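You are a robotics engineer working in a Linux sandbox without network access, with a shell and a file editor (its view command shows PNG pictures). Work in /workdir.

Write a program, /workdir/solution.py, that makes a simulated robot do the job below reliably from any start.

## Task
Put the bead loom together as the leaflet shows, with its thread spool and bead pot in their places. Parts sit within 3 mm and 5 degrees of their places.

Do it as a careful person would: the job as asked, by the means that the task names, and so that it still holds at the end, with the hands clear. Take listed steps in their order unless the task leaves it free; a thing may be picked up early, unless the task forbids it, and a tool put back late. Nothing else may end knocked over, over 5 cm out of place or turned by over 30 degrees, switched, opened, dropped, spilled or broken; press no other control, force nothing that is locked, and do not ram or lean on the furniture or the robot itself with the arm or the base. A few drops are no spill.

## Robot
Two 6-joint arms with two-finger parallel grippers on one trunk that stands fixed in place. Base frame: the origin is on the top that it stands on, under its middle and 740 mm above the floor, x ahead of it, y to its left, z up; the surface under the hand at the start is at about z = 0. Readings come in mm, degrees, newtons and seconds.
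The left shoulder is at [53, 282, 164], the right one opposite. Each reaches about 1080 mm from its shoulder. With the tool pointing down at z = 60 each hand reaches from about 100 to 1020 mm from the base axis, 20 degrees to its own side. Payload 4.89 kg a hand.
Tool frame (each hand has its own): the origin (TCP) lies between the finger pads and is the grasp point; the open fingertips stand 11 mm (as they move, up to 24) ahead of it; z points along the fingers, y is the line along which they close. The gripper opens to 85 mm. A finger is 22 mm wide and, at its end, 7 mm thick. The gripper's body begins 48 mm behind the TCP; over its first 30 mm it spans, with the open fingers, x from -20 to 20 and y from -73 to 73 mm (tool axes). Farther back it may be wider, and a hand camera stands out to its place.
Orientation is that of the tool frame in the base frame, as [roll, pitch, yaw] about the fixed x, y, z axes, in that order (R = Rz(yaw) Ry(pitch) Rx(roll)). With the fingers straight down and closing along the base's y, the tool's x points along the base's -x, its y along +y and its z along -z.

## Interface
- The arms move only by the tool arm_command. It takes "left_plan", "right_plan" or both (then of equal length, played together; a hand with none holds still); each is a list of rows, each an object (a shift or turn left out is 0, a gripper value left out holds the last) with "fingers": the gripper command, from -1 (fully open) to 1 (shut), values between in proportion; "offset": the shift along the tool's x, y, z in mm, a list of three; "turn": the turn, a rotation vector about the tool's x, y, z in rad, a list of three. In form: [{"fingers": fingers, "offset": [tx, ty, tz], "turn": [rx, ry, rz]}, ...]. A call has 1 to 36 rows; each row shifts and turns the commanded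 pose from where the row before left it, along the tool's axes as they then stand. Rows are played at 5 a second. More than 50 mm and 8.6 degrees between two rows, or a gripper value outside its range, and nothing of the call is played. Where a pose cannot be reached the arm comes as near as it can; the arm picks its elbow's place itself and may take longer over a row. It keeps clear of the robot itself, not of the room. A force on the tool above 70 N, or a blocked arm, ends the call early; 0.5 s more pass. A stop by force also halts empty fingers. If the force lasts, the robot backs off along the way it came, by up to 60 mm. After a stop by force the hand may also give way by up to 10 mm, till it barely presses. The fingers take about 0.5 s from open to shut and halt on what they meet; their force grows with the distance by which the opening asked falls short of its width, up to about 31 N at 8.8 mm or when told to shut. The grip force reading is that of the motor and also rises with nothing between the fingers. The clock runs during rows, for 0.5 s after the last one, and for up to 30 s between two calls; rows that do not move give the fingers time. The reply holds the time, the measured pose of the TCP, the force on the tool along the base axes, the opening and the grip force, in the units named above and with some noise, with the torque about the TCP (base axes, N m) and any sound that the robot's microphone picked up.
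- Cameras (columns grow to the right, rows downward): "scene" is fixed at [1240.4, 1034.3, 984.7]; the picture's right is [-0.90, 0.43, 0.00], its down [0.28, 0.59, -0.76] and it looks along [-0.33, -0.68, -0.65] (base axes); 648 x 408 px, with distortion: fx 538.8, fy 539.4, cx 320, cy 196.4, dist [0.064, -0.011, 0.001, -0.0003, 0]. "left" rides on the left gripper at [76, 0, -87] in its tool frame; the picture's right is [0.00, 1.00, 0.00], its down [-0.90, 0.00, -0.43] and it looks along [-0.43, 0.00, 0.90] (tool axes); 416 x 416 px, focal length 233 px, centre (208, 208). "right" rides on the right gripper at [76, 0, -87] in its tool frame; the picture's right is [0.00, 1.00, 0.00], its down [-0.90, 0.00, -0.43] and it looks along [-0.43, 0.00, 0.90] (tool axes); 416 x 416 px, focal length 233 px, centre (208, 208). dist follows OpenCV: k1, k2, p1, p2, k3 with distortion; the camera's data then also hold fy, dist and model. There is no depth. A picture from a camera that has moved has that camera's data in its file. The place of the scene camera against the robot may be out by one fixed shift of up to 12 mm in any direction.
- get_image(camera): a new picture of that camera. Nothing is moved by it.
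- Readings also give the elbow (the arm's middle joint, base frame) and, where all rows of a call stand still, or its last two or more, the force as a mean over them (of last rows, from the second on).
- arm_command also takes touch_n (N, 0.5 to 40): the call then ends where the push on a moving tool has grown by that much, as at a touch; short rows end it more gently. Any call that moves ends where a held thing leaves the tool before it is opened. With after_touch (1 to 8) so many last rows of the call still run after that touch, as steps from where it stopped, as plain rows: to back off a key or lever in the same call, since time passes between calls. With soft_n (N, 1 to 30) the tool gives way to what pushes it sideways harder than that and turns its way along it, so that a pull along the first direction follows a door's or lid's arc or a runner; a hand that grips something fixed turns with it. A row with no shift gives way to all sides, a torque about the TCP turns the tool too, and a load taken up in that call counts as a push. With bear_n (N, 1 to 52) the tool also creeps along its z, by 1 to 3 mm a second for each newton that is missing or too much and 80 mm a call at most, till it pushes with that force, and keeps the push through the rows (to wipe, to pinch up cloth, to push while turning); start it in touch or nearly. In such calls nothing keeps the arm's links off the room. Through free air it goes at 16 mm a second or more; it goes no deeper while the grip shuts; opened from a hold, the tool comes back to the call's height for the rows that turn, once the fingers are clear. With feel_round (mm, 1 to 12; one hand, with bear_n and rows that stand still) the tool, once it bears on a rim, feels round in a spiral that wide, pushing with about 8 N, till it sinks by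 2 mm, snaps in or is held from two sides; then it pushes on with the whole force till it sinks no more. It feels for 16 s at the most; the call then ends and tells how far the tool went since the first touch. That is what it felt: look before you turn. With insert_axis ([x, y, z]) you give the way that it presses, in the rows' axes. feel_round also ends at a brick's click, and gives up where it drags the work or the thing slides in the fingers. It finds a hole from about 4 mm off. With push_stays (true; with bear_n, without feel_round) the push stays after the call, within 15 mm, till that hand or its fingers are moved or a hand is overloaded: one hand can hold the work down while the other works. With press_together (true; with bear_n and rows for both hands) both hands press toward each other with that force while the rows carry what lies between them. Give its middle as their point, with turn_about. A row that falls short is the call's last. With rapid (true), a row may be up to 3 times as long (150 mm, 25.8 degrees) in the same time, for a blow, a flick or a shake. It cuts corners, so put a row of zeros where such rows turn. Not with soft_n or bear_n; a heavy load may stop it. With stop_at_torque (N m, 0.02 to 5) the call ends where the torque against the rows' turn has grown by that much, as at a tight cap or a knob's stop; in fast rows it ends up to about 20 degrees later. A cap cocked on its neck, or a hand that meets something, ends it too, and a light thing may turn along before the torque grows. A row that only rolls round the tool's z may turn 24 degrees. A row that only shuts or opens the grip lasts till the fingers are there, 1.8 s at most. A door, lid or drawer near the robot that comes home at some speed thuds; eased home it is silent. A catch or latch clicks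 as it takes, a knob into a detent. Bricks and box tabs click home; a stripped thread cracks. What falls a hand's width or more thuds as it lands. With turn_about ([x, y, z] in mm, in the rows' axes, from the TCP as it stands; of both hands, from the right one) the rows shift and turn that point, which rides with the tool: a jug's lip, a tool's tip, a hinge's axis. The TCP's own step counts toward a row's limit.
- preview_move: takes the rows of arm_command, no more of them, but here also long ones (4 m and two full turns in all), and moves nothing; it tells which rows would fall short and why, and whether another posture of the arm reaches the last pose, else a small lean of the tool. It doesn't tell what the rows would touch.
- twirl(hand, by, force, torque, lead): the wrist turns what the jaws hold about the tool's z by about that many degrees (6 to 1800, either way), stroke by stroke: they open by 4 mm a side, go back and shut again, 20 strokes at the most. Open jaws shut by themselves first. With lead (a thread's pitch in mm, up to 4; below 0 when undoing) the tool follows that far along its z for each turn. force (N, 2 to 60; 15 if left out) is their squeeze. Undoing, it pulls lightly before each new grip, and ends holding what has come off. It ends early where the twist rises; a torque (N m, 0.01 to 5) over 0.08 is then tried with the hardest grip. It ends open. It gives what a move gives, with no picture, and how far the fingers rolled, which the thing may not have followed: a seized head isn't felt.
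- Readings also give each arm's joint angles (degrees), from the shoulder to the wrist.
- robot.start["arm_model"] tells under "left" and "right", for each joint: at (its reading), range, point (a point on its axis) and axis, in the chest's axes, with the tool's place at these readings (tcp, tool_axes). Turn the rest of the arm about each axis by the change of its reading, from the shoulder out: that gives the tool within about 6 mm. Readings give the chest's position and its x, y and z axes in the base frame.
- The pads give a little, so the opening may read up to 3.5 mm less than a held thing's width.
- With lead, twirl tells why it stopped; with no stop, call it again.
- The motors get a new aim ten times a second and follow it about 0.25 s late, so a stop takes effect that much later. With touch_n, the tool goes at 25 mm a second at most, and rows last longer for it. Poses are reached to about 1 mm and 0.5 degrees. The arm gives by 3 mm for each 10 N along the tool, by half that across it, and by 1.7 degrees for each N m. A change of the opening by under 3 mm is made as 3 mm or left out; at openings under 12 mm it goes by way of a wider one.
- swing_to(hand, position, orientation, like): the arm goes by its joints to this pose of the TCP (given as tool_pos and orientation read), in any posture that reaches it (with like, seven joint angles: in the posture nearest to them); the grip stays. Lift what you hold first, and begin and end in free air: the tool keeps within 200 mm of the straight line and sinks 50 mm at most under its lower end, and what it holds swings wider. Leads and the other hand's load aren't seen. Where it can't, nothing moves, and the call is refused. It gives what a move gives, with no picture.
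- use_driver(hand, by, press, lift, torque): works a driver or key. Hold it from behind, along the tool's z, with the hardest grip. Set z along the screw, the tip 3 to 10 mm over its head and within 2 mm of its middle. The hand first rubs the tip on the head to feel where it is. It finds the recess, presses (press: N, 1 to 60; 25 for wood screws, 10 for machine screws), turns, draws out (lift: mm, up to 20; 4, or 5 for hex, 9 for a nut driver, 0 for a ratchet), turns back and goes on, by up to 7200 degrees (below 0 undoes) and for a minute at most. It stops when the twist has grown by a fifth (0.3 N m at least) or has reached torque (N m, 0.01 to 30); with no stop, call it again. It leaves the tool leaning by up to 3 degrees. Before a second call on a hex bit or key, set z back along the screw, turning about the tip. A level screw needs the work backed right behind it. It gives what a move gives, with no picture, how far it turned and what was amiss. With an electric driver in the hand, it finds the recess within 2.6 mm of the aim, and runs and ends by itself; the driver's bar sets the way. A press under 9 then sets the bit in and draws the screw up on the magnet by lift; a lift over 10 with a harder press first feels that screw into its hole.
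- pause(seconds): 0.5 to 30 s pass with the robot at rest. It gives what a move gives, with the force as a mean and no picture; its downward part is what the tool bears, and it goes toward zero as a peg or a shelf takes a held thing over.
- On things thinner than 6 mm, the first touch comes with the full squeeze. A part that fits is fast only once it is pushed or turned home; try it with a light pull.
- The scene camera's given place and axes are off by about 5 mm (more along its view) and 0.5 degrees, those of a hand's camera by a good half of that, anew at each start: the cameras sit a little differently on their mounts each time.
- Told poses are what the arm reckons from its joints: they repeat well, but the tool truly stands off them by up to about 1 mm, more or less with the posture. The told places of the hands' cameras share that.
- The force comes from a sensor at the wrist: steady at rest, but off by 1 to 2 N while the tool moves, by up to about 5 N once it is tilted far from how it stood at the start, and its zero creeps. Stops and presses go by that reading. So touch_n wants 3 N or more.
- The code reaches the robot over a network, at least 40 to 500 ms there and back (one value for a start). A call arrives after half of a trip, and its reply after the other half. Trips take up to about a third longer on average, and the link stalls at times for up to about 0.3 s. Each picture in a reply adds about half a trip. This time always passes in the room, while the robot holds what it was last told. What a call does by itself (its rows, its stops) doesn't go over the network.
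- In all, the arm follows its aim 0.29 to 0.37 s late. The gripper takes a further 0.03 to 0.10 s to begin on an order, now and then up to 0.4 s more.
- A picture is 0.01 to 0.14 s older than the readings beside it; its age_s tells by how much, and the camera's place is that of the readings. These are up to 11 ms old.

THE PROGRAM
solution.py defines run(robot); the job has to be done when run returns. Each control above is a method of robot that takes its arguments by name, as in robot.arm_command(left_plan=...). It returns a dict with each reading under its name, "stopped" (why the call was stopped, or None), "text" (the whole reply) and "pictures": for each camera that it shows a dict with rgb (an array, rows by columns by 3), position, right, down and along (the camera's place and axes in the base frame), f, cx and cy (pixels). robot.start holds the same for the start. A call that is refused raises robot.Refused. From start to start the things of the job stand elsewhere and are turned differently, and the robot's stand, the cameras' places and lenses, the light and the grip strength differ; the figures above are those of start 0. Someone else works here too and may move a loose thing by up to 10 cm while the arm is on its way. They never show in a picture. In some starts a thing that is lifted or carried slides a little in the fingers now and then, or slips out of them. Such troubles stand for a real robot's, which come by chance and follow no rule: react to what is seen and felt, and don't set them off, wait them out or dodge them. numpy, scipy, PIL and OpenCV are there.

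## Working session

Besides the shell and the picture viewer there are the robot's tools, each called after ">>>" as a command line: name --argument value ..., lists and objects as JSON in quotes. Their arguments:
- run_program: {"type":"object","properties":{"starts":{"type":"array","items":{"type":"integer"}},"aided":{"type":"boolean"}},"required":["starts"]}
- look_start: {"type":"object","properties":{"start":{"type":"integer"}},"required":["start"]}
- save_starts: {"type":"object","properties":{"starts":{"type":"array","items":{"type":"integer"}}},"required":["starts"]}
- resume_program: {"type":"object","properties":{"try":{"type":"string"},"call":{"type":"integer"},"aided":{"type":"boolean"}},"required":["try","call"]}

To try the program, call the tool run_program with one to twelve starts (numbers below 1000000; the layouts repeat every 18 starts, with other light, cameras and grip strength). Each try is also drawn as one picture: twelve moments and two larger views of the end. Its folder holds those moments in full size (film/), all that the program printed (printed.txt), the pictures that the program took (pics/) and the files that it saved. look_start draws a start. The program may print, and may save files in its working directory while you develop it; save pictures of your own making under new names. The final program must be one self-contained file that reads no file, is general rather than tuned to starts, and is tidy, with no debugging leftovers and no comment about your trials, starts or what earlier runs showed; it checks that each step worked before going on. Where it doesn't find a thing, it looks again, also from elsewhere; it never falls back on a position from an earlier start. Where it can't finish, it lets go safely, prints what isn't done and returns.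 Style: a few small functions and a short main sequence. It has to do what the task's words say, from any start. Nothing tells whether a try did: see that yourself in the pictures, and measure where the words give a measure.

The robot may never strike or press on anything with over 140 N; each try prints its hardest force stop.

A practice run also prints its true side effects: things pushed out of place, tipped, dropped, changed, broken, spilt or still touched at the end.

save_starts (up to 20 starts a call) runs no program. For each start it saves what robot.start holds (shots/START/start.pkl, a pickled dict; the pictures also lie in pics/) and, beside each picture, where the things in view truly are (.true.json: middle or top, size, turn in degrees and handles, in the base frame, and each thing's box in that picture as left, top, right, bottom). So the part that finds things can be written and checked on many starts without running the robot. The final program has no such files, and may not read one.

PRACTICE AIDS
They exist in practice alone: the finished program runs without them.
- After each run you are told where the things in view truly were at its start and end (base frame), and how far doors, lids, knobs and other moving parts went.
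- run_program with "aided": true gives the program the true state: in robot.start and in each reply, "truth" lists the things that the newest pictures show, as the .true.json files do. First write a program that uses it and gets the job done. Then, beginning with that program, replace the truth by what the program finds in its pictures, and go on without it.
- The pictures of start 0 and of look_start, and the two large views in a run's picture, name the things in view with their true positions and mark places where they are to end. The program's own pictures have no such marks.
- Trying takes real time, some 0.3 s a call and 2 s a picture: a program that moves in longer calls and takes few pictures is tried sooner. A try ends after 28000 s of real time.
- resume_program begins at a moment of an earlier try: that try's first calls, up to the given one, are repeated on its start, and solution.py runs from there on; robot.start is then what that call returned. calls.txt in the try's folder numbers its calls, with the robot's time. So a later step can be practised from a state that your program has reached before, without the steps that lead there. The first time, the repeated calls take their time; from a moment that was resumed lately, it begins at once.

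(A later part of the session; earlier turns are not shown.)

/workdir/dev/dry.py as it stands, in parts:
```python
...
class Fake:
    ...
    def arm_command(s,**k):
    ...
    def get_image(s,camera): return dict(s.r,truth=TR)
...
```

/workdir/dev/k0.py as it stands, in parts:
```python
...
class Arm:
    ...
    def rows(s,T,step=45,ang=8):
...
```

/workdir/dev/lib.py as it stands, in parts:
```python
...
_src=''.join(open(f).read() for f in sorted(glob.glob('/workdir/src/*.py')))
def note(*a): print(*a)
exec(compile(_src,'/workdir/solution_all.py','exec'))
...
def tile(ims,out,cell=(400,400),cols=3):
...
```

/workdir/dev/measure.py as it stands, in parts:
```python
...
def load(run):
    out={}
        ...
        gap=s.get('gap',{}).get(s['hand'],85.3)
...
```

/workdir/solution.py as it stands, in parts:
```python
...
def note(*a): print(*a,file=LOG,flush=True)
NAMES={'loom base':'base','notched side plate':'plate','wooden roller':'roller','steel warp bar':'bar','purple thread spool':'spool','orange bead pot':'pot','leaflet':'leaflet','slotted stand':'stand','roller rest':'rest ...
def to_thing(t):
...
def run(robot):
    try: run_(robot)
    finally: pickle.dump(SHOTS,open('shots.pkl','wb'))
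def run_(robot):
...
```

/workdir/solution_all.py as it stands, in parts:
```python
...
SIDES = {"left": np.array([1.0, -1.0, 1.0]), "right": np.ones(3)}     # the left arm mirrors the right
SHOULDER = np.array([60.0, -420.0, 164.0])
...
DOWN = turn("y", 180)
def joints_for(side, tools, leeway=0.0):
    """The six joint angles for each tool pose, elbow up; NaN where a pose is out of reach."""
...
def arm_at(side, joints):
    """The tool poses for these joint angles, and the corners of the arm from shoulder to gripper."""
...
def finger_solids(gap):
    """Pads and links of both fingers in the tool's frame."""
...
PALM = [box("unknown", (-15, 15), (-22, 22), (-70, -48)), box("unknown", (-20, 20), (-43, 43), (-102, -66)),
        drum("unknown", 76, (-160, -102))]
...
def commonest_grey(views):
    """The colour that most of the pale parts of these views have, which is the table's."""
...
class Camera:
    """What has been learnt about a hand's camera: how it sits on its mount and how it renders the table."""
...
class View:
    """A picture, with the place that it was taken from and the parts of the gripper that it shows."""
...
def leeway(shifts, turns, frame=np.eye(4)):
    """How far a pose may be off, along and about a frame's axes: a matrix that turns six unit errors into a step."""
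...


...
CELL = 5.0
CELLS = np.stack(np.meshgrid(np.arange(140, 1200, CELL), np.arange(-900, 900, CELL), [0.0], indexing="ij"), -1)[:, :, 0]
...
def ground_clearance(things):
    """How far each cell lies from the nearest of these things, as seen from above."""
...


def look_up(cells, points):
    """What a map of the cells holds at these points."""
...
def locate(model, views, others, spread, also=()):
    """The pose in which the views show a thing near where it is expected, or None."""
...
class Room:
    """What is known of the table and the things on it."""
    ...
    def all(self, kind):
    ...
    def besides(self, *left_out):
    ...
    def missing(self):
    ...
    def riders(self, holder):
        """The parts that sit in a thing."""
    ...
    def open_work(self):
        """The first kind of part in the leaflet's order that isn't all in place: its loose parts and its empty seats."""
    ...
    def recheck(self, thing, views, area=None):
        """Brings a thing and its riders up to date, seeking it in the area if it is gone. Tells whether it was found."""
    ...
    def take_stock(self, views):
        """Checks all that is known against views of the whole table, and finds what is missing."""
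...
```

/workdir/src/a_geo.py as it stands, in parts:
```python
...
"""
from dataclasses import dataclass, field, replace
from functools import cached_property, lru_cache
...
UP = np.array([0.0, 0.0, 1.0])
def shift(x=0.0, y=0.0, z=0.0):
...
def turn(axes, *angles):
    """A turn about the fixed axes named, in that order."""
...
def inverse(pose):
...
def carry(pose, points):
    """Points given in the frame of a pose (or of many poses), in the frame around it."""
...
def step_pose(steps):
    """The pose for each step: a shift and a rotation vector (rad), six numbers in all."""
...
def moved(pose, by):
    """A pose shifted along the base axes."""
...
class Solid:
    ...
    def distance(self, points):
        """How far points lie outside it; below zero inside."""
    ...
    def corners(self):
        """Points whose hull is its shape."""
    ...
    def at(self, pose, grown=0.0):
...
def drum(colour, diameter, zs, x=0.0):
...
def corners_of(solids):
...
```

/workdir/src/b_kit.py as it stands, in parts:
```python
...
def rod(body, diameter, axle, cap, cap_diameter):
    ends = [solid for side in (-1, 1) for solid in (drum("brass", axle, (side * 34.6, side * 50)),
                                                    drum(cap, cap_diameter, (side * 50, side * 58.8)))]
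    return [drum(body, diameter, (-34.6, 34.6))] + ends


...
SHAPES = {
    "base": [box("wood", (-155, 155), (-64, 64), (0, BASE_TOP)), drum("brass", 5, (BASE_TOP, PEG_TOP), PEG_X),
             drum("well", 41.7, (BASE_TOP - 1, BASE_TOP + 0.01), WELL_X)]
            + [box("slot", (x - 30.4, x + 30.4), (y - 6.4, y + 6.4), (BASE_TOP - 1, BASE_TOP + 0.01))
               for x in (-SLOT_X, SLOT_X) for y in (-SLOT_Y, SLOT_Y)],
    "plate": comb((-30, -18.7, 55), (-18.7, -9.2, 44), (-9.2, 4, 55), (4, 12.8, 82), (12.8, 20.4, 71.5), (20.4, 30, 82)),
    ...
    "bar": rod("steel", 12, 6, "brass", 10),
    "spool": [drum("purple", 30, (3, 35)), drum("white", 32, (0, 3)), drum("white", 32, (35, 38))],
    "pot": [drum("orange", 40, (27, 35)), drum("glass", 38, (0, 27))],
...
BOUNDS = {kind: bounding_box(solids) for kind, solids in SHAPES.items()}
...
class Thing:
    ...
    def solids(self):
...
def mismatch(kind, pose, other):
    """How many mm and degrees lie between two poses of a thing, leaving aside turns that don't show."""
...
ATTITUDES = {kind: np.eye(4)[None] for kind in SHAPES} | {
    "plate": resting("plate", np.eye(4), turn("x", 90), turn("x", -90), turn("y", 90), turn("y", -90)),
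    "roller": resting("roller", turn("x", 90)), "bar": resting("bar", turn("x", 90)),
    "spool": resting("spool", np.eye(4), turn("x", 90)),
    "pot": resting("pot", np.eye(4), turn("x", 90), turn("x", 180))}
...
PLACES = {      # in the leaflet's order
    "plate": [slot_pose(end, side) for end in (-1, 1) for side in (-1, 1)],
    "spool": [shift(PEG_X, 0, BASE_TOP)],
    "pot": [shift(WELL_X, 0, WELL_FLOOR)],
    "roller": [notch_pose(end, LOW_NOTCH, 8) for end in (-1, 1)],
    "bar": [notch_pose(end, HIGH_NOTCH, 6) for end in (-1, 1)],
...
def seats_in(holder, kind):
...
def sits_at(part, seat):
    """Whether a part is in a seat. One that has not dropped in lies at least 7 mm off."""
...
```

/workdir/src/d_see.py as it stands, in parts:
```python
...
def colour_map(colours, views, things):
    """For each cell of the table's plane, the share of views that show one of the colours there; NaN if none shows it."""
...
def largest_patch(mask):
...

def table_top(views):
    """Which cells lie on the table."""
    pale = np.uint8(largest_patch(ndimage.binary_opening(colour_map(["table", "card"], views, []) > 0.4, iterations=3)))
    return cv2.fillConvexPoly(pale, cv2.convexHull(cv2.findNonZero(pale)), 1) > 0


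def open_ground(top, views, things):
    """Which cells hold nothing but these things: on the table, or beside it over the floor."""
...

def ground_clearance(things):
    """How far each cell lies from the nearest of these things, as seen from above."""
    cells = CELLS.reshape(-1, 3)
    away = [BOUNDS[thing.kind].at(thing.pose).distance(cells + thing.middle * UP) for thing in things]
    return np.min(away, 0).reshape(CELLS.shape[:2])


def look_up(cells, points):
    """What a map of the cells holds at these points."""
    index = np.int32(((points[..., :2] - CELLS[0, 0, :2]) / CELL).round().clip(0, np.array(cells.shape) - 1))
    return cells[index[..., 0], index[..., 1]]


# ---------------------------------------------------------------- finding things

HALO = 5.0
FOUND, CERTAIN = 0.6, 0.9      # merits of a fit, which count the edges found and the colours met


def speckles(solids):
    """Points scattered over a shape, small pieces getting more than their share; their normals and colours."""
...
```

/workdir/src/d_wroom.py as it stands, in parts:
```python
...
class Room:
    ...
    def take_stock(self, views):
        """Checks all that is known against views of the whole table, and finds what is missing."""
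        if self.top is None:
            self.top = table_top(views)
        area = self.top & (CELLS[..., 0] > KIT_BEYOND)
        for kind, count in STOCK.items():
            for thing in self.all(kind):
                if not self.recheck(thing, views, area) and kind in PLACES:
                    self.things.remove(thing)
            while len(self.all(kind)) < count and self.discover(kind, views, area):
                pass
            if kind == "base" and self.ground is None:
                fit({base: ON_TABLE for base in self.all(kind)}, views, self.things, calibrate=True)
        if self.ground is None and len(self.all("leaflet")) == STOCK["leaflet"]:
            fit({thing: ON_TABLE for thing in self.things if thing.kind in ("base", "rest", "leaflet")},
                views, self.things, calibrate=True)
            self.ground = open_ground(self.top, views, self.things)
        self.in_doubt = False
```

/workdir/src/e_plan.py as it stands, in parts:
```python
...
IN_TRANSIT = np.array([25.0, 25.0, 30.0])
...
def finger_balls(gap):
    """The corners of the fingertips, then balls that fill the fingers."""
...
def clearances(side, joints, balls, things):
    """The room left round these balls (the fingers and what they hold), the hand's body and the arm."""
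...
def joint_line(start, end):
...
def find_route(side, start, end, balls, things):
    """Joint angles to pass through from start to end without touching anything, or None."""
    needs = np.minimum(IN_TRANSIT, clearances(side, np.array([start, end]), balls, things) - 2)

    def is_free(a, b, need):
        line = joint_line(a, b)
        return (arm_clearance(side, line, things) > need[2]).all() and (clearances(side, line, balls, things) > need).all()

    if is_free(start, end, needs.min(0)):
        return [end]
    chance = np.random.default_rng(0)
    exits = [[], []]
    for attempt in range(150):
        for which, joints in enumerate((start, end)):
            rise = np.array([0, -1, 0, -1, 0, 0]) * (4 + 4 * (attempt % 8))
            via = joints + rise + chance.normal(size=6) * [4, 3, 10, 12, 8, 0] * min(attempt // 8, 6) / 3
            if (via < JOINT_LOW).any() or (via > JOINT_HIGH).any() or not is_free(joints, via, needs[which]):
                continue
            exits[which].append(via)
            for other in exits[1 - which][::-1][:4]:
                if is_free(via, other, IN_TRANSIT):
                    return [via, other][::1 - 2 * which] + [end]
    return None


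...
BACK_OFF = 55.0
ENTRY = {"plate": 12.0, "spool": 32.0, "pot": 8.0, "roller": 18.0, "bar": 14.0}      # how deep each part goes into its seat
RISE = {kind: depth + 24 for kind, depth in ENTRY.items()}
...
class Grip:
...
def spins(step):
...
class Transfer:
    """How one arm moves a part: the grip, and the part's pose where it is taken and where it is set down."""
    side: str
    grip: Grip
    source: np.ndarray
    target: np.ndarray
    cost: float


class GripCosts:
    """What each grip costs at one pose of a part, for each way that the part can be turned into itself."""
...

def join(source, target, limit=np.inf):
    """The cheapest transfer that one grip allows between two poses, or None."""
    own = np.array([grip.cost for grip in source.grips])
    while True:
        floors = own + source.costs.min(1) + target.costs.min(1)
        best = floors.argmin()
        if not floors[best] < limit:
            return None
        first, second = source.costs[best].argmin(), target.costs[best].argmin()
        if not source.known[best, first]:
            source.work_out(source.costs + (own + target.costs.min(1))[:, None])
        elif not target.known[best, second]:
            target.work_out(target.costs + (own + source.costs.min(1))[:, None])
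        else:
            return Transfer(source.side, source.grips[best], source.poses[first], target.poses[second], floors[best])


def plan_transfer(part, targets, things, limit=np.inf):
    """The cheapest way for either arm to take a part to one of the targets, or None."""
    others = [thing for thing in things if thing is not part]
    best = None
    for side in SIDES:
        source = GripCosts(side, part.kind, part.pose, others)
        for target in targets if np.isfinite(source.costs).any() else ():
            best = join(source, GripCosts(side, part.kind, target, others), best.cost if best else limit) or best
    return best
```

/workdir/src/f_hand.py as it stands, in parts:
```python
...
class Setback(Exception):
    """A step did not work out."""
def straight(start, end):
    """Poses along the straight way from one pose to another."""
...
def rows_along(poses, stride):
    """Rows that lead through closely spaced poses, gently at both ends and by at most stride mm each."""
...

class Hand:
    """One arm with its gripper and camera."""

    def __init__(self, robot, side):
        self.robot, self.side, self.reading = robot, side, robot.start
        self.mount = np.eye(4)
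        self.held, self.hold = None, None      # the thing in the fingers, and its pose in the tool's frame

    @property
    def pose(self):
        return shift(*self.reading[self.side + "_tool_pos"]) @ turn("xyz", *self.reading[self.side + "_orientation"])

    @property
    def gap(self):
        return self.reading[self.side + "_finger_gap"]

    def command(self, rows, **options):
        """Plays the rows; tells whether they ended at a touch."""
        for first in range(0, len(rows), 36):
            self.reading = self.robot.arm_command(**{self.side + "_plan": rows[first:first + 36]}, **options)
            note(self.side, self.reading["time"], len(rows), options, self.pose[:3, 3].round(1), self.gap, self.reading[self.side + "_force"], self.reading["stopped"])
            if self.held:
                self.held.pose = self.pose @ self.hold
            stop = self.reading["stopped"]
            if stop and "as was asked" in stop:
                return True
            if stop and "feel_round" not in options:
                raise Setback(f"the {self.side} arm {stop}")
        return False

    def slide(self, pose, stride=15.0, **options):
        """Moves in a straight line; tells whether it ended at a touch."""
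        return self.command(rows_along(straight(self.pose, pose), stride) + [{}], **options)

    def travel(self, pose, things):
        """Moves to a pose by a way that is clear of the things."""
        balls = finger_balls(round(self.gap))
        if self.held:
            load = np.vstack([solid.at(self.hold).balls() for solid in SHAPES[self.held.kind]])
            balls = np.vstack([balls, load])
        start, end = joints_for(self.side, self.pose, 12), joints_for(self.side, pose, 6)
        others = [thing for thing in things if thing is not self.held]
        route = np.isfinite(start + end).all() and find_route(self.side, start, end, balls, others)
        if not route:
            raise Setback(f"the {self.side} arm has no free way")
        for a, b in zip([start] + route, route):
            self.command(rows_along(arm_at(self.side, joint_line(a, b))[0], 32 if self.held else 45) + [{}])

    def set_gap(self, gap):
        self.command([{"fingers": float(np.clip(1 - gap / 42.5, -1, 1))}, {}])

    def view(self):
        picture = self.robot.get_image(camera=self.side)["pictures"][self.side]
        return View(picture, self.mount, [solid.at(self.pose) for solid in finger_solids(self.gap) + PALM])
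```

```bash
cd /workdir; python3 - <<'EOF'
p='src/b_kit.py'; s=open(p).read()
s=s.replace('side * 58.8','side * 58.4').replace('drum("purple", 30,','drum("purple", 31.5,')
open(p,'w').write(s)

p='src/f_hand.py'; s=open(p).read()
i=s.index('class Hand:')
s=s[:i]+'''class Hand:
    """One arm with its gripper and camera."""

    def __init__(self, robot, side):
        self.robot, self.side, self.reading, self.camera = robot, side, robot.start, Camera()
        self.held = self.hold = self.width = None      # the thing in the fingers, its pose in the tool's frame, its width

    @property
    def pose(self):
        return shift(*self.reading[self.side + "_tool_pos"]) @ turn("xyz", *self.reading[self.side + "_orientation"])

    @property
    def gap(self):
        return self.reading[self.side + "_finger_gap"]

    def command(self, rows, **options):
        """Plays the rows; tells whether they ended at a touch."""
        for first in range(0, len(rows), 36):
            try:
                self.reading = self.robot.arm_command(**{self.side + "_plan": rows[first:first + 36]}, **options)
            except self.robot.Refused as refusal:
                raise Setback(f"the {self.side} arm refused a move: {refusal}")
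            note(self.side, self.reading["time"], len(rows), options, self.pose[:3, 3].round(1), self.gap, self.reading[self.side + "_force"], (self.reading["stopped"] or "")[:110])
            stop = self.reading["stopped"] or ""
            if self.held:
                self.held.pose = self.pose @ self.hold
                if self.gap < self.width / 2 or "left the tool" in stop:
                    kind, self.held = self.held.kind, None
                    raise Setback(f"the {kind} slipped out of the fingers")
            if "as was asked" in stop:
                return True
            if stop and "feel_round" not in options:
                raise Setback(f"the {self.side} arm {stop}")
        return False

    def follow(self, poses, stride, **options):
        """Moves through closely spaced poses; tells whether it ended at a touch."""
        return self.command(rows_along(poses, stride) + [{}], **options)

    def slide(self, pose, stride=15.0, **options):
        return self.follow(straight(self.pose, pose), stride, **options)

    def travel(self, pose, things):
        """Moves to a pose by a way that is clear of the things."""
        balls = finger_balls(round(self.gap))
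        if self.held:
            balls = np.vstack([balls] + [solid.at(self.hold).balls() for solid in SHAPES[self.held.kind]])
        start, end = joints_for(self.side, self.pose, 12), joints_for(self.side, pose, 6)
        others = [thing for thing in things if thing is not self.held]
        route = np.isfinite(start + end).all() and find_route(self.side, start, end, balls, others)
        if not route:
            raise Setback(f"the {self.side} arm has no free way")
        for a, b in zip([start] + route, route):
            self.follow(arm_at(self.side, joint_line(a, b))[0], 32 if self.held else 45)
        if np.linalg.norm(self.pose[:3, 3] - pose[:3, 3]) > 10:
            raise Setback(f"the {self.side} arm fell short")

    def set_gap(self, gap):
        self.command([{"fingers": float(np.clip(1 - gap / 42.5, -1, 1))}, {}])

    def grasp(self, thing, grip):
        """Moves in on a thing by touch, and shuts the fingers on it."""
        tool = thing.pose @ grip.tool
        self.slide(tool @ shift(0, 0, -45))
        self.slide(tool, 5, touch_n=4)
        if np.linalg.norm(self.pose[:3, 3] - tool[:3, 3]) > 5:
            raise Setback(f"the fingers met something on their way to the {thing.kind}")
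        self.set_gap(0)
        if not max(grip.width - 6, 1) < self.gap < grip.width + 3:
            raise Setback(f"the fingers did not shut on the {thing.kind}")
        self.held, self.hold, self.width = thing, inverse(grip.tool), grip.width

    def release(self, opening, back_off):
        self.held = None
        self.set_gap(opening)
        self.slide(self.pose @ shift(0, 0, -back_off), 10)

    def view(self):
        picture = self.robot.get_image(camera=self.side)["pictures"][self.side]
        return View(picture, self.camera, [solid.at(self.pose, 1) for solid in finger_solids(self.gap) + PALM])
'''
open(p,'w').write(s)

p='src/e_plan.py'; s=open(p).read()
s=s.replace('''    needs = np.minimum(IN_TRANSIT, clearances(side, np.array([start, end]), balls, things) - 2)
''','''    needs = np.minimum(IN_TRANSIT, clearances(side, np.array([start, end]), balls, things) - 2)
    if needs[1].min() < -4:
        return None
''')
s=s.replace('''    side: str
    grip: Grip
    source: np.ndarray
    target: np.ndarray
    cost: float
''','''    part: Thing
    side: str
    grip: Grip
    source: np.ndarray
    target: np.ndarray
    cost: float
''')
s=s.replace('''def join(source, target, limit=np.inf):''','''def join(part, source, target, limit):''')
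s=s.replace('Transfer(source.side, source','Transfer(part, source.side, source')
i=s.index('def plan_transfer')
s=s[:i]+'''def plan_transfer(part, targets, things, limit):
    """The cheapest way for either arm to take a part to one of the targets for less than limit, or None."""
    others = [thing for thing in things if thing is not part]
    best = None
    for side in SIDES:
        source = GripCosts(side, part.kind, part.pose, others)
        for target in targets if source.costs.min() < limit else ():
            best = join(part, source, GripCosts(side, part.kind, target, others), best.cost if best else limit) or best
    return best
'''
open(p,'w').write(s)
EOF
cat > src/e_shove.py <<'EOF'


# ---------------------------------------------------------------- sliding the leaflets out of the arms' way

PINCHES = [Grip(shift(0, 55, 265) @ turn("x", -29.8) @ shift(0, 0, -28) @ turn("z", angle) @ DOWN, 3, 45, 0)
           for angle in (0, 180)]
PINCH_BACK_OFF = 85.0
SKIM = 12.0       # a leaflet is carried so low that it stays upright if it slips
SHOVE_COST = 2.5


@dataclass
class Shove:
    """How one arm slides a leaflet: the grip, and the leaflet's poses along the way."""
    leaflet: Thing
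    side: str
    grip: Grip
    way: np.ndarray
    cost: float


def leaflet_poses(leaflet, things, room):
    """A grid of places and turns that has the leaflet's own pose in it.

    Gives the poses with room for it, how crowded each is, and the pairs of them that are neighbours.
    """
    clearance = ndimage.distance_transform_edt(room.ground | (ground_clearance([leaflet]) < CELL)) * CELL - CELL
    clearance = np.minimum(clearance, ground_clearance([thing for thing in things if thing is not leaflet]))
    for mirror in SIDES.values():
        clearance = np.minimum(clearance, np.linalg.norm((CELLS - SHOULDER * mirror)[..., :2], axis=-1) - 125)
    crowding = np.where(clearance < CELL, 1e4, np.exp(-clearance / 8)) * (ground_clearance([leaflet]) > CELL)
    x, y = leaflet.pose[:2, 3] % 10
    places = np.stack(np.meshgrid(np.arange(320 + x, 660, 10), np.arange(-800 + y, 800, 10), [0], indexing="ij"), -1)
    turns = np.array([moved(leaflet.pose, -leaflet.pose[:3, 3]) @ spin for spin in spins(5)])
    patch = (CELLS[:99, :99] - CELLS[49, 49]).reshape(-1, 3)
    footprints = [np.float64(BOUNDS["leaflet"].at(pose).distance(patch) < 0).reshape(99, 99) for pose in turns]
    crowded = np.concatenate([look_up(cv2.filter2D(crowding, -1, each), places) for each in footprints], -1)
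    roomy = (crowded < 1e4) & (look_up(ndimage.distance_transform_edt(room.top), places) * CELL > 55)
    roomy[[0, -1]] = False
    i, j, k = np.nonzero(roomy)
    poses, index = turns[k], np.full(roomy.shape, -1)
    poses[:, :3, 3], index[roomy] = places[i, j, 0], np.arange(len(k))
    pairs = np.vstack([np.c_[index[roomy], np.roll(index, step, (0, 1, 2))[roomy]]
                       for step in product((-1, 0, 1), repeat=3) if step > (0, 0, 0)])
    return poses, np.maximum(crowded[roomy], 0), pairs[pairs[:, 1] >= 0]


def plan_shove(leaflet, regret, things, room):
    """The way to slide a leaflet to the pose that is least regretted among those that it can get to, or None."""
    poses, crowded, pairs = leaflet_poses(leaflet, things, room)
    lengths = np.linalg.norm((poses[pairs[:, 0]] - poses[pairs[:, 1]]) @ np.diag([140, 0, 0, 1]), axis=(1, 2))
    regrets, shoves = regret(poses) + 0.5 * crowded, []
    for side, grip in product(SIDES, PINCHES):
        tools = np.stack([poses @ grip.tool, poses @ grip.tool @ shift(0, 0, -PINCH_BACK_OFF)], 1)
        reached = np.isfinite(joints_for(side, tools, -3)).all((1, 2))
        effort = (1 + crowded / 20) * np.linalg.norm(poses[:, :3, 3] - SHOULDER * SIDES[side], axis=1) / 500
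        kept = reached[pairs].all(1)
        graph = sparse.csr_matrix(((lengths * effort[pairs].mean(1))[kept], pairs[kept].T), (len(poses),) * 2)
        for start in np.flatnonzero(reached & (np.abs(poses - leaflet.pose).max((1, 2)) < 0.01)):
            efforts, previous = dijkstra(graph, False, start, True)
            way = [np.argmin(regrets + 0.02 * efforts)]
            cost = regrets[way[0]] + 0.02 * efforts[way[0]]
            while way[0] != start:
                way.insert(0, previous[way[0]])
            shoves.append(Shove(leaflet, side, grip, rounded(poses[way]), cost))
    return min(shoves, key=lambda shove: shove.cost, default=None)


def rounded(way):
    """The same way with its corners smoothed."""
    track = np.c_[way[:, :2, 3], np.unwrap(np.arctan2(way[:, 1, 0], way[:, 0, 0]))]
    x, y, yaw = ndimage.gaussian_filter1d(np.pad(track, ((3, 3), (0, 0)), "edge"), 1.0, 0, mode="nearest").T
    return step_pose(np.c_[x, y, np.zeros((len(x), 3)), yaw])


def aside(direction):
    """The regret for a leaflet that should stand far to the left (1) or right (-1), and near the robot."""
    return lambda poses: (carry(poses, BOUNDS["leaflet"].corners()) @ [0.35, -direction, 0]).max(-1)


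def near(goal):
    """The regret for a leaflet that should stand at this pose: how far off its corners are."""
    return lambda poses: np.linalg.norm(carry(poses - goal, BOUNDS["leaflet"].corners()), axis=-1).max(-1)


def clearings(room):
    """Ways to arrange the leaflets: for each the shoves that it takes, and all things as they would then stand."""
    found = [([], room.things)]
    leaflets = sorted(room.all("leaflet"), key=lambda leaflet: -leaflet.pose[1, 3])
    for order, directions in ((1, (1, -1)), (1, (1, 1)), (-1, (-1, -1))) if room.ground is not None else ():
        shoves, things = found[0]
        for leaflet, regret in zip(leaflets[::order], map(aside, directions)):
            shove = plan_shove(leaflet, regret, things, room)
            if shove and regret(shove.way[-1]) < regret(leaflet.pose) - 35:
                shoves = shoves + [shove]
                things = [Thing("leaflet", shove.way[-1]) if thing is leaflet else thing for thing in things]
                found.append((shoves, things))
    return sorted(found, key=lambda clearing: len(clearing[0]))
EOF
cat > src/g_job.py <<'EOF'


# ---------------------------------------------------------------- the job

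PARKED = (400, -560, 450, 0, 0)      # x, y, z, turn and lean of the right hand; the left one mirrors it
LOOKOUTS = [(450, -260, 450, 0, 0), (480, -520, 430, 0, 15), (720, -560, 310, 35, -20), (820, -560, 310, 100, -20),
            (820, -200, 310, 100, -20), (720, -30, 310, 35, -20), (820, -300, 310, -100, -20)]


def hover(side, x, y, z, yaw, lean):
    mirror = SIDES[side][1]
    return shift(x, mirror * y, z) @ turn("z", mirror * yaw) @ turn("y", lean) @ DOWN


def best_transfer(parts, targets, options):
    """The cheapest transfer of one of the parts to one of the targets, and the shoves that have to come first."""
    best, limit = (None, []), 30.0
    for (shoves, things), part in product(options, parts):
        transfer = plan_transfer(part, targets, things, limit - SHOVE_COST * len(shoves))
        if transfer:
            best, limit = (transfer, shoves), transfer.cost + SHOVE_COST * len(shoves)
    return best


class Job:
    def __init__(self, robot):
        self.hands, self.room = {side: Hand(robot, side) for side in SIDES}, Room()
        self.chance = np.random.default_rng(0)
        self.busy = None        # the hand that is out over the table
        self.homes = {}         # where each leaflet stood before it was first moved
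        self.looks = 0

    def use(self, side):
        """Parks the other hand, so that this one has the table to itself."""
        if self.busy and self.busy.side != side:
            self.park()
        self.busy = self.hands[side]
        return self.busy

    def park(self):
        if self.busy:
            self.busy.travel(hover(self.busy.side, *PARKED), self.room.things)
        self.busy = None

    def look_round(self, side):
        """Pictures of one half of the table, from other places each time."""
        hand, views = self.use(side), []
        hand.set_gap(0)
        for lookout in LOOKOUTS:
            change = self.chance.uniform(-1, 1, 5) * [30, 50, 0, 20, 0] * (self.looks > 0)
            with suppress(Setback):
                hand.travel(hover(side, *(lookout + change)), self.room.things)
                views.append(hand.view())
        if hand.camera.grey is None:
            hand.camera.grey = commonest_grey(views)
        return views

    def survey(self):
        """Finds out where everything is, looking again while something is missing."""
        views = []
        for _ in range(3):
            views += [view for side in sorted(SIDES, key=lambda side: self.hands[side] is not self.busy)
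                      for view in self.look_round(side)]
            self.looks += 1
            self.room.take_stock(views)
            audit("survey", self.room)
            if not self.room.missing():
                break

    def confirm(self, thing, view):
        """Corrects a thing's pose, and first that of what it sits in, from close by."""
        holders = [other for other in self.room.things if thing in self.room.riders(other)]
        for each in holders + [thing]:
            if not self.room.recheck(each, [view]):
                raise Setback(f"the {each.kind} is not where it was")

    def stopovers(self, part):
        """Poses in which a part could be set down on the table, at random."""
        room = self.room
        clearance = np.minimum(ground_clearance(room.besides(part)), ndimage.distance_transform_edt(room.top & room.ground) * CELL)
        spots = CELLS[(clearance > BOUNDS[part.kind].half.max() + 25) & (np.abs(CELLS[..., 0] - 780) < 130)]
        for spot in self.chance.permutation(spots)[:60]:
            yield shift(*spot) @ turn("z", self.chance.uniform(0, 360)) @ self.chance.choice(ATTITUDES[part.kind])

    def plan_detour(self, parts, seats, options):
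        """A transfer that sets a part down where it can be taken with another grip, and the shoves before it."""
        detours = []
        for part in parts:
            for pose in self.stopovers(part):
                there, shoves = best_transfer([part], [pose], options)
                if there and len(detours) < 6:
                    stand_in = Thing(part.kind, pose)
                    later = [(each, [thing for thing in things if thing is not part]) for each, things in options]
                    onward = best_transfer([stand_in], seats, later)[0]
                    detours += [(there.cost + SHOVE_COST * len(shoves) + onward.cost, there, shoves)] if onward else []
        return min(detours, key=itemgetter(0))[1:] if detours else (None, [])

    def take(self, hand, transfer):
        """Picks a part up, if it lies as planned. Tells whether it did."""
        part, grip = transfer.part, transfer.grip
        planned, symmetry = part.pose, inverse(part.pose) @ transfer.source
        hand.set_gap(grip.opening)
        hand.travel(transfer.source @ grip.tool @ shift(0, 0, -BACK_OFF), self.room.things)
        self.confirm(part, hand.view())
        audit("before grip", self.room, part)
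        if max(mismatch(part.kind, part.pose, planned)) > 7 or any(part in self.room.riders(base) for base in self.room.all("base")):
            return False
        part.pose = part.pose @ symmetry
        hand.grasp(part, grip)
        hand.slide(moved(hand.pose, RISE[part.kind] * UP), 6)
        return True

    def check_hold(self, hand, view):
        """Corrects the pose of the held part, which may have sunk in the fingers."""
        spread = leeway((0.4, 1.2, 0.4), (0.4, 0.8, 0.4), hand.pose)
        spread[:, 2] = np.r_[7 * UP, 0, 0, 0]
        pose = locate(hand.held, [view], self.room.besides(hand.held), spread)
        if pose is not None:
            hand.held.pose, hand.hold = pose, inverse(hand.pose) @ pose

    def lower(self, hand, target):
        """Lowers the held part onto a target by touch, feeling for the seat if it has one. Tells whether it got there."""
        part = hand.held
        holders = [thing for thing in self.room.things
                   if any(sits_at(Thing(part.kind, target), seat) for seat in seats_in(thing, part.kind))]
        frame = holders[0] if holders else Thing(part.kind, target)
        place = inverse(frame.pose) @ target

        def tool_at(height):
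            return moved(frame.pose @ place, height * UP) @ inverse(hand.hold)

        def height():
            return part.pose[2, 3] - target[2, 3]

        hand.travel(tool_at(RISE[part.kind]), self.room.things)
        for attempt in range(3):
            for stop in (RISE[part.kind], ENTRY[part.kind] + 5):
                hand.slide(tool_at(stop), 5, touch_n=4)
                view = hand.view()
                self.check_hold(hand, view)
                for holder in holders:
                    self.confirm(holder, view)
                audit("aiming", self.room, part, *holders)
            hand.slide(tool_at(height()), 3)
            touched = hand.slide(tool_at(-8), 2, touch_n=4)
            if holders and touched and height() > 3:
                hand.command([{}, {}], bear_n=10, feel_round=4 + 2 * attempt, insert_axis=(-hand.pose[2, :3]).tolist())
            note("height", height())
            if not holders or height() < ENTRY[part.kind] / 2:
                return True
            hand.slide(moved(hand.pose, (ENTRY[part.kind] + 8 - height()) * UP), 5)
        return False

    def transfer(self, transfer):
        """Moves a part to its target and checks it there; a part that won't go in is put back."""
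        hand, part = self.use(transfer.side), transfer.part
        if not self.take(hand, transfer):
            return
        source = moved(part.pose, -RISE[part.kind] * UP)
        try:
            if not self.lower(hand, transfer.target):
                raise Setback(f"the {part.kind} does not go in")
        except Setback:
            if hand.held:
                hand.slide(moved(hand.pose, 20 * UP), 5)
                self.lower(hand, source)
            raise
        hand.release(transfer.grip.opening, BACK_OFF)
        view = hand.view()
        for base in self.room.all("base"):
            self.room.recheck(base, [view])
        if not self.room.recheck(part, [view]):
            raise Setback(f"the {part.kind} is not where it was put")
        audit("released", self.room, part)

    def shove(self, shove):
        """Pinches a leaflet by its top edge and slides it along its way."""
        hand, leaflet, grip = self.use(shove.side), shove.leaflet, shove.grip
        hand.set_gap(grip.opening)
        hand.travel(leaflet.pose @ grip.tool @ shift(0, 0, -PINCH_BACK_OFF), self.room.things)
        self.confirm(leaflet, hand.view())
        audit("before pinch", self.room, leaflet)
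        if near(shove.way[0])(leaflet.pose) > 15:
            return
        self.homes.setdefault(leaflet, leaflet.pose)
        hand.grasp(leaflet, grip)
        way = moved(shove.way, SKIM * UP) @ grip.tool
        try:
            hand.slide(moved(hand.pose, SKIM * UP), 4)
            hand.follow(np.vstack([[hand.pose], way[3:]]), 20)
            hand.slide(moved(way[-1], -(SKIM + 4) * UP), 3, touch_n=5)
        finally:
            leaflet.pose = moved(leaflet.pose, -leaflet.pose[2, 3] * UP)
        hand.release(grip.opening, PINCH_BACK_OFF)
        self.confirm(leaflet, hand.view())
        audit("shoved", self.room, leaflet)

    def assemble(self):
        """Takes the next step in building the loom. Tells whether there was one."""
        parts, seats = self.room.open_work()
        if not parts:
            return False
        options = clearings(self.room)
        transfer, shoves = best_transfer(parts, seats, options)
        if not transfer:
            transfer, shoves = self.plan_detour(parts, seats, options)
        note("==== PLAN", parts[0].kind, transfer and (transfer.side, round(transfer.cost, 1), transfer.source[:3, 3], transfer.target[:3, 3], (transfer.source @ transfer.grip.tool)[:3, 2], (transfer.target @ transfer.grip.tool)[:3, 2]), [(s.side, s.way[-1][:2, 3]) for s in shoves])
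        if shoves:
            self.shove(shoves[0])
        elif transfer:
            self.transfer(transfer)
        return bool(transfer)

    def displaced(self, by):
        return [leaflet for leaflet, home in self.homes.items() if near(home)(leaflet.pose) > by]

    def tidy(self):
        """Slides a leaflet back to where it stood, the one moved last if it can. Tells whether there was one."""
        shoves = [plan_shove(leaflet, near(self.homes[leaflet]), self.room.things, self.room) for leaflet in self.displaced(28)[::-1]]
        shoves = [shove for shove in shoves if shove and near(shove.way[0])(shove.way[-1]) > 12]
        if shoves:
            self.shove(min(shoves, key=lambda shove: near(self.homes[shove.leaflet])(shove.way[-1]) > 25))
        return bool(shoves)

    def let_go(self):
        """Gets the busy hand free: sets down what it still holds, opens and backs away."""
        hand = self.busy
        if hand and hand.held:
            with suppress(Setback):
                hand.slide(moved(hand.pose, -corners_of(hand.held.solids())[:, 2].min() * UP - 5 * UP), 4, touch_n=4)
        if hand:
            with suppress(Setback):
                hand.release(hand.gap + 12, BACK_OFF)

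    def persist(self, step, tries):
        """Repeats a step while there is one to take, taking stock anew after each setback."""
        for _ in range(tries):
            try:
                if self.room.in_doubt:
                    self.survey()
                if not step():
                    return
            except Setback as setback:
                print(f"Setback: {setback}.")
                note("SETBACK", setback)
                self.let_go()
                self.room.in_doubt = True

    def undone(self):
        """What the last look showed to be left to do."""
        room = self.room
        seated = [part.kind for base in room.all("base") for part in room.riders(base)]
        return ([f"{len(places) - seated.count(kind)} x {kind} not in place" for kind, places in PLACES.items()
                 if seated.count(kind) < len(places)] + ["a leaflet is not back in its place"] * bool(self.displaced(45)))


def run(robot):
    job = Job(robot)
    for _ in range(3):
        job.persist(job.assemble, 40)
        job.persist(job.tidy, 10)
        job.room.in_doubt = True
        job.persist(job.park, 3)
        if not job.undone():
            print("The loom is put together.")
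            return
    print("Not done:", "; ".join(job.undone()))
EOF
sed -i 's/^from dataclasses import/from contextlib import suppress\nfrom dataclasses import/' src/a_geo.py
sed -i 's/^def note(\*a): print(\*a)/def note(*a): print(*a)\ndef audit(*a): pass/' dev/lib.py
cat > dev/s1.py <<'EOF'
import sys,time; sys.path.insert(0,'/workdir/dev')
from p1 import *
ims=[]
def yaw(p): return np.degrees(np.arctan2(p[1,0],p[0,0]))
def px(P): return np.int32(((P[:,:2]-CELLS[0,0,:2])/CELL)[:,::-1]*4)
for run in sorted(os.path.basename(p) for p in glob.glob('/workdir/runs/012_*')):
    room=Room(); room.top,room.ground,T,_=pickle.load(open(f'/tmp/room{run}.pkl','rb')); room.things=[Thing(*t) for t in T]
    t0=time.time(); C=clearings(room)
    print(run[-2:],'%.1fs'%(time.time()-t0),*['|'+' '.join('%s(%.0f %.0f %.0f)'%(s.side[0],*s.way[-1][:2,3],yaw(s.way[-1])) for s in sh[-1:]) for sh,_ in C])
    im=cv2.resize(np.uint8(np.stack([room.ground*120+room.top*60]*3,-1)),None,fx=4,fy=4,interpolation=cv2.INTER_NEAREST)
    for t in room.things: cv2.polylines(im,[cv2.convexHull(px(corners_of(t.solids())))],True,(0,0,255),3)
    for (sh,_),c in zip(C[1:],[(0,255,0),(0,255,0),(255,0,0),(0,255,255),(255,0,255),(255,255,0)]):
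        for i,p in enumerate(sh[-1].way[::-3]): cv2.polylines(im,[cv2.convexHull(px(corners_of(Thing('leaflet',p).solids())))],True,c,1 if i else 5)
    ims.append(im[::-1,::-1].copy())
tile(ims,'/workdir/v/a.png',(480,283),4)
EOF
export OMP_NUM_THREADS=1; python3 dev/s1.py
```

```text
41 3.2s | |l(394 616 20) |l(394 616 20) |r(415 -409 -3) |r(415 -409 -3) |r(575 -189 7) |l(574 226 -150)
42 3.2s | |l(413 455 -160) |l(413 455 -160) |r(397 -559 1) |r(397 -559 1) |l(573 75 -15)
58 3.4s | |l(402 556 -160) |l(402 556 -160) |r(605 -380 161) |r(605 -380 161) |r(575 -150 -159) |l(572 136 -25)
61 3.8s | |l(413 465 -160) |l(413 465 -160) |r(393 -565 -2) |r(393 -565 -2) |l(573 295 18) |l(493 -245 80)
62 3.3s | |l(394 625 -160) |l(394 625 -160) |r(412 -414 -3) |r(412 -414 -3) |r(572 -114 152) |l(564 185 -25)
63 3.4s | |l(402 555 -160) |l(402 555 -160) |r(410 -462 1) |r(410 -462 1) |r(570 -212 -174) |l(482 215 -80)
64 3.3s | |l(403 505 -160) |l(403 505 -160) |r(404 -515 -1) |r(404 -515 -1) |r(574 -255 39)
65 3.4s | |l(413 454 -160) |l(413 454 -160) |r(622 -454 161) |r(622 -454 161) |r(522 156 111) |l(563 -106 -55)
```

View /workdir/v/a.png

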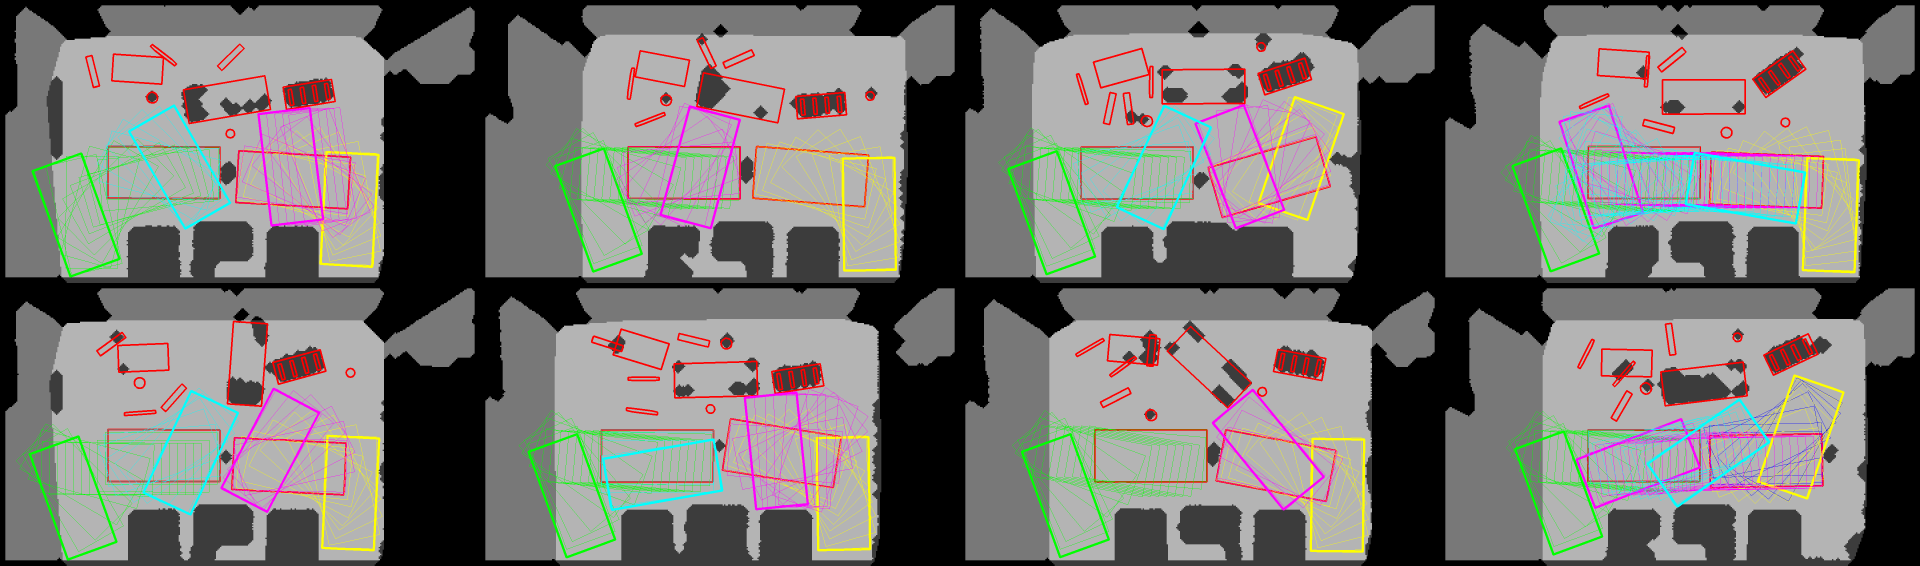

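```bash
cd /workdir; python3 - <<'EOF'
p='src/d_see.py'; s=open(p).read()
i=s.index('def table_top'); j=s.index('def look_up')
s=s[:i]+'''def ground_clearance(things):
    """How far each cell lies from the nearest of these things, as seen from above."""
    cells = CELLS.reshape(-1, 3)
    away = [BOUNDS[thing.kind].at(thing.pose).distance(cells + thing.middle * UP) for thing in things]
    return np.min(away + [np.full(len(cells), np.inf)], 0).reshape(CELLS.shape[:2])


def map_table(views, things):
    """Which cells lie on the table, and which hold nothing but these things: on it, or beside it over the floor."""
    shares, clearance = colour_map(["table", "card"], views, things), ground_clearance(things)
    pale = np.uint8(largest_patch(ndimage.binary_opening((shares > 0.4) | (clearance < 0), iterations=3)))
    top = cv2.fillConvexPoly(pale, cv2.convexHull(cv2.findNonZero(pale)), 1) > 0
    bare = largest_patch(ndimage.binary_opening(top & ~(shares < 0.5), iterations=3))
    floor = ndimage.binary_opening(~top & (colour_map(["floor"], views, things) > 0.4), iterations=7)
    blots = ndimage.label(~ndimage.binary_closing(bare | floor, iterations=4))[0]
    clutter = np.isin(blots, blots[(blots > 0) & (clearance > 40)])      # blots that hug known things are their shadows
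    return top, ~clutter


'''+s[j:]
open(p,'w').write(s)
p='src/d_wroom.py'; s=open(p).read()
s=s.replace("self.top = table_top(views)","self.top = map_table(views, [])[0]").replace("self.ground = open_ground(self.top, views, self.things)","self.top, self.ground = map_table(views, self.things)")
open(p,'w').write(s)
p='dev/s1.py'; s=open(p).read()
s=s.replace("room.top,room.ground,T,_=","_,_,T,cal=").replace("    t0=time.time(); C=","""    S,cams,V,_=survey(run)
    for h,c in cams.items(): c.mount=cal[h][0]
    room.top,room.ground=map_table(V,room.things)
    t0=time.time(); C=""")
open(p,'w').write(s)
EOF
cat > dev/z.py <<'EOF'


# ---- development harness
import pickle, time, traceback
np.set_printoptions(precision=1,suppress=True,linewidth=200)
LOG=open('log.txt','w'); T0=time.time()
def note(*a):
    a=[np.r_[x[:3,3],Rotation.from_matrix(x[:3,:3]).as_euler('xyz',degrees=True)] if isinstance(x,np.ndarray) and x.shape==(4,4) else x for x in a]
    print('%4.0f'%(time.time()-T0),*a,file=LOG,flush=True)
NAMES={'loom base':'base','notched side plate':'plate','wooden roller':'roller','steel warp bar':'bar','purple thread spool':'spool','orange bead pot':'pot','leaflet':'leaflet','slotted stand':'stand','roller rest':'rest'}
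SHOTS=[]; EVENTS=[]; JOB=[]
def off(thing,truth):
    c=[t for t in truth if NAMES.get(t['name'])==thing.kind]
    if not c: return thing.kind+':?'
    m=thing.middle+{'base':0,'leaflet':0}.get(thing.kind,0)*UP
    t=min(c,key=lambda t:np.linalg.norm(t['centre']-m)); d=m-t['centre']
    if thing.kind=='leaflet': d[2]=0
    ax=thing.pose[:3,2] if thing.kind in('roller','bar') else thing.pose[:3,0]
    a=np.degrees(np.arctan2(ax[1],ax[0]))-t['yaw']+90*(thing.kind in('roller','bar'))+180*(thing.kind=='plate')
    per=360 if thing.kind in('base','plate','leaflet') else 180
    a=0 if thing.kind in('pot','spool') else (a+per/2)%per-per/2
    return '%s:%.1f,%.1f,%.1f/%.1f'%(thing.kind,*d,a)+('t%d'%t['tilt'] if t['tilt']>1 and thing.kind not in('roller','bar') else '')+'!!'*int(np.linalg.norm(d)>5 or abs(a)>6)
def audit(tag,room,*things):
    EVENTS.append(dict(tag=tag,shot=len(SHOTS),things=[(t.kind,t.pose) for t in room.things],which=[room.things.index(t) for t in things if t in room.things],top=room.top if tag=='survey' else None,ground=room.ground if tag=='survey' else None))
    truth=[t for s in (SHOTS[-14:] if tag=='survey' else SHOTS[-1:]) for t in s['truth'] or []]
    note('AUDIT',tag,*[off(t,truth) for t in things or room.things],*(['MISSING',room.missing()] if room.missing() else []))
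_view=Hand.view
def view(self):
    r=self.robot.get_image(camera=self.side)
    SHOTS.append(dict(hand=self.side,name='x',pic=r['pictures'][self.side],T=self.pose,gap=self.gap,truth=r.get('truth'),held=self.held and (self.held.kind,self.hold),mount=self.camera.mount,grey=self.camera.grey,things=[(t.kind,t.pose) for t in JOB[0].room.things]))
    note('shot',len(SHOTS)-1)
    return View(r['pictures'][self.side],self.camera,[solid.at(self.pose,1) for solid in finger_solids(self.gap)+PALM])
Hand.view=view
_init=Job.__init__
def init(self,robot): _init(self,robot); JOB.append(self)
Job.__init__=init
_run=run
def run(robot):
    try: _run(robot)
    except Exception: note(traceback.format_exc()); raise
    finally:
        pickle.dump(SHOTS,open('shots.pkl','wb')); pickle.dump(EVENTS,open('events.pkl','wb')); note('END')
EOF
cat > dev/build.sh <<'EOF'
#!/bin/bash
# build.sh dev|final
cd /workdir
if [ "$1" = dev ]; then cat src/*.py dev/z.py > solution.py
else cat src/*.py | grep -v -E '^\s*(note|audit)\(' > solution.py; fi
python3 -c "import ast;ast.parse(open('/workdir/solution.py').read())"; wc -l solution.py
EOF
chmod +x dev/build.sh; dev/build.sh dev; export OMP_NUM_THREADS=1; python3 dev/s1.py
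```

```text
1628 solution.py
41 3.7s | |l(394 606 20) |l(394 606 20) |r(415 -409 -3) |r(415 -409 -3) |l(645 481 22) |l(594 -94 -55)
42 3.5s | |l(413 455 -160) |l(413 455 -160) |r(397 -559 1) |r(397 -559 1) |r(527 171 56) |l(493 -235 80)
58 3.7s | |l(392 556 20) |l(392 556 20) |r(595 -410 161) |r(595 -410 161) |l(545 290 56) |l(602 -124 -40)
61 3.5s | |l(413 455 -160) |l(413 455 -160) |r(393 -565 -2) |r(393 -565 -2) |l(583 295 18) |l(493 -245 80)
62 3.4s | |l(394 605 20) |l(394 605 20) |r(412 -414 -3) |r(412 -414 -3) |l(532 316 107) |l(594 -205 -20)
63 3.3s | |l(402 555 -160) |l(402 555 -160) |r(410 -462 1) |r(410 -462 1) |l(550 288 56) |l(582 -155 130)
64 3.4s | |l(403 505 -160) |l(403 505 -160) |r(404 -515 -1) |r(404 -515 -1) |r(534 225 54) |l(583 -195 130)
65 3.4s | |l(413 454 -160) |l(413 454 -160) |r(632 -454 161) |r(632 -454 161) |r(532 166 161) |l(563 -106 -55)
```

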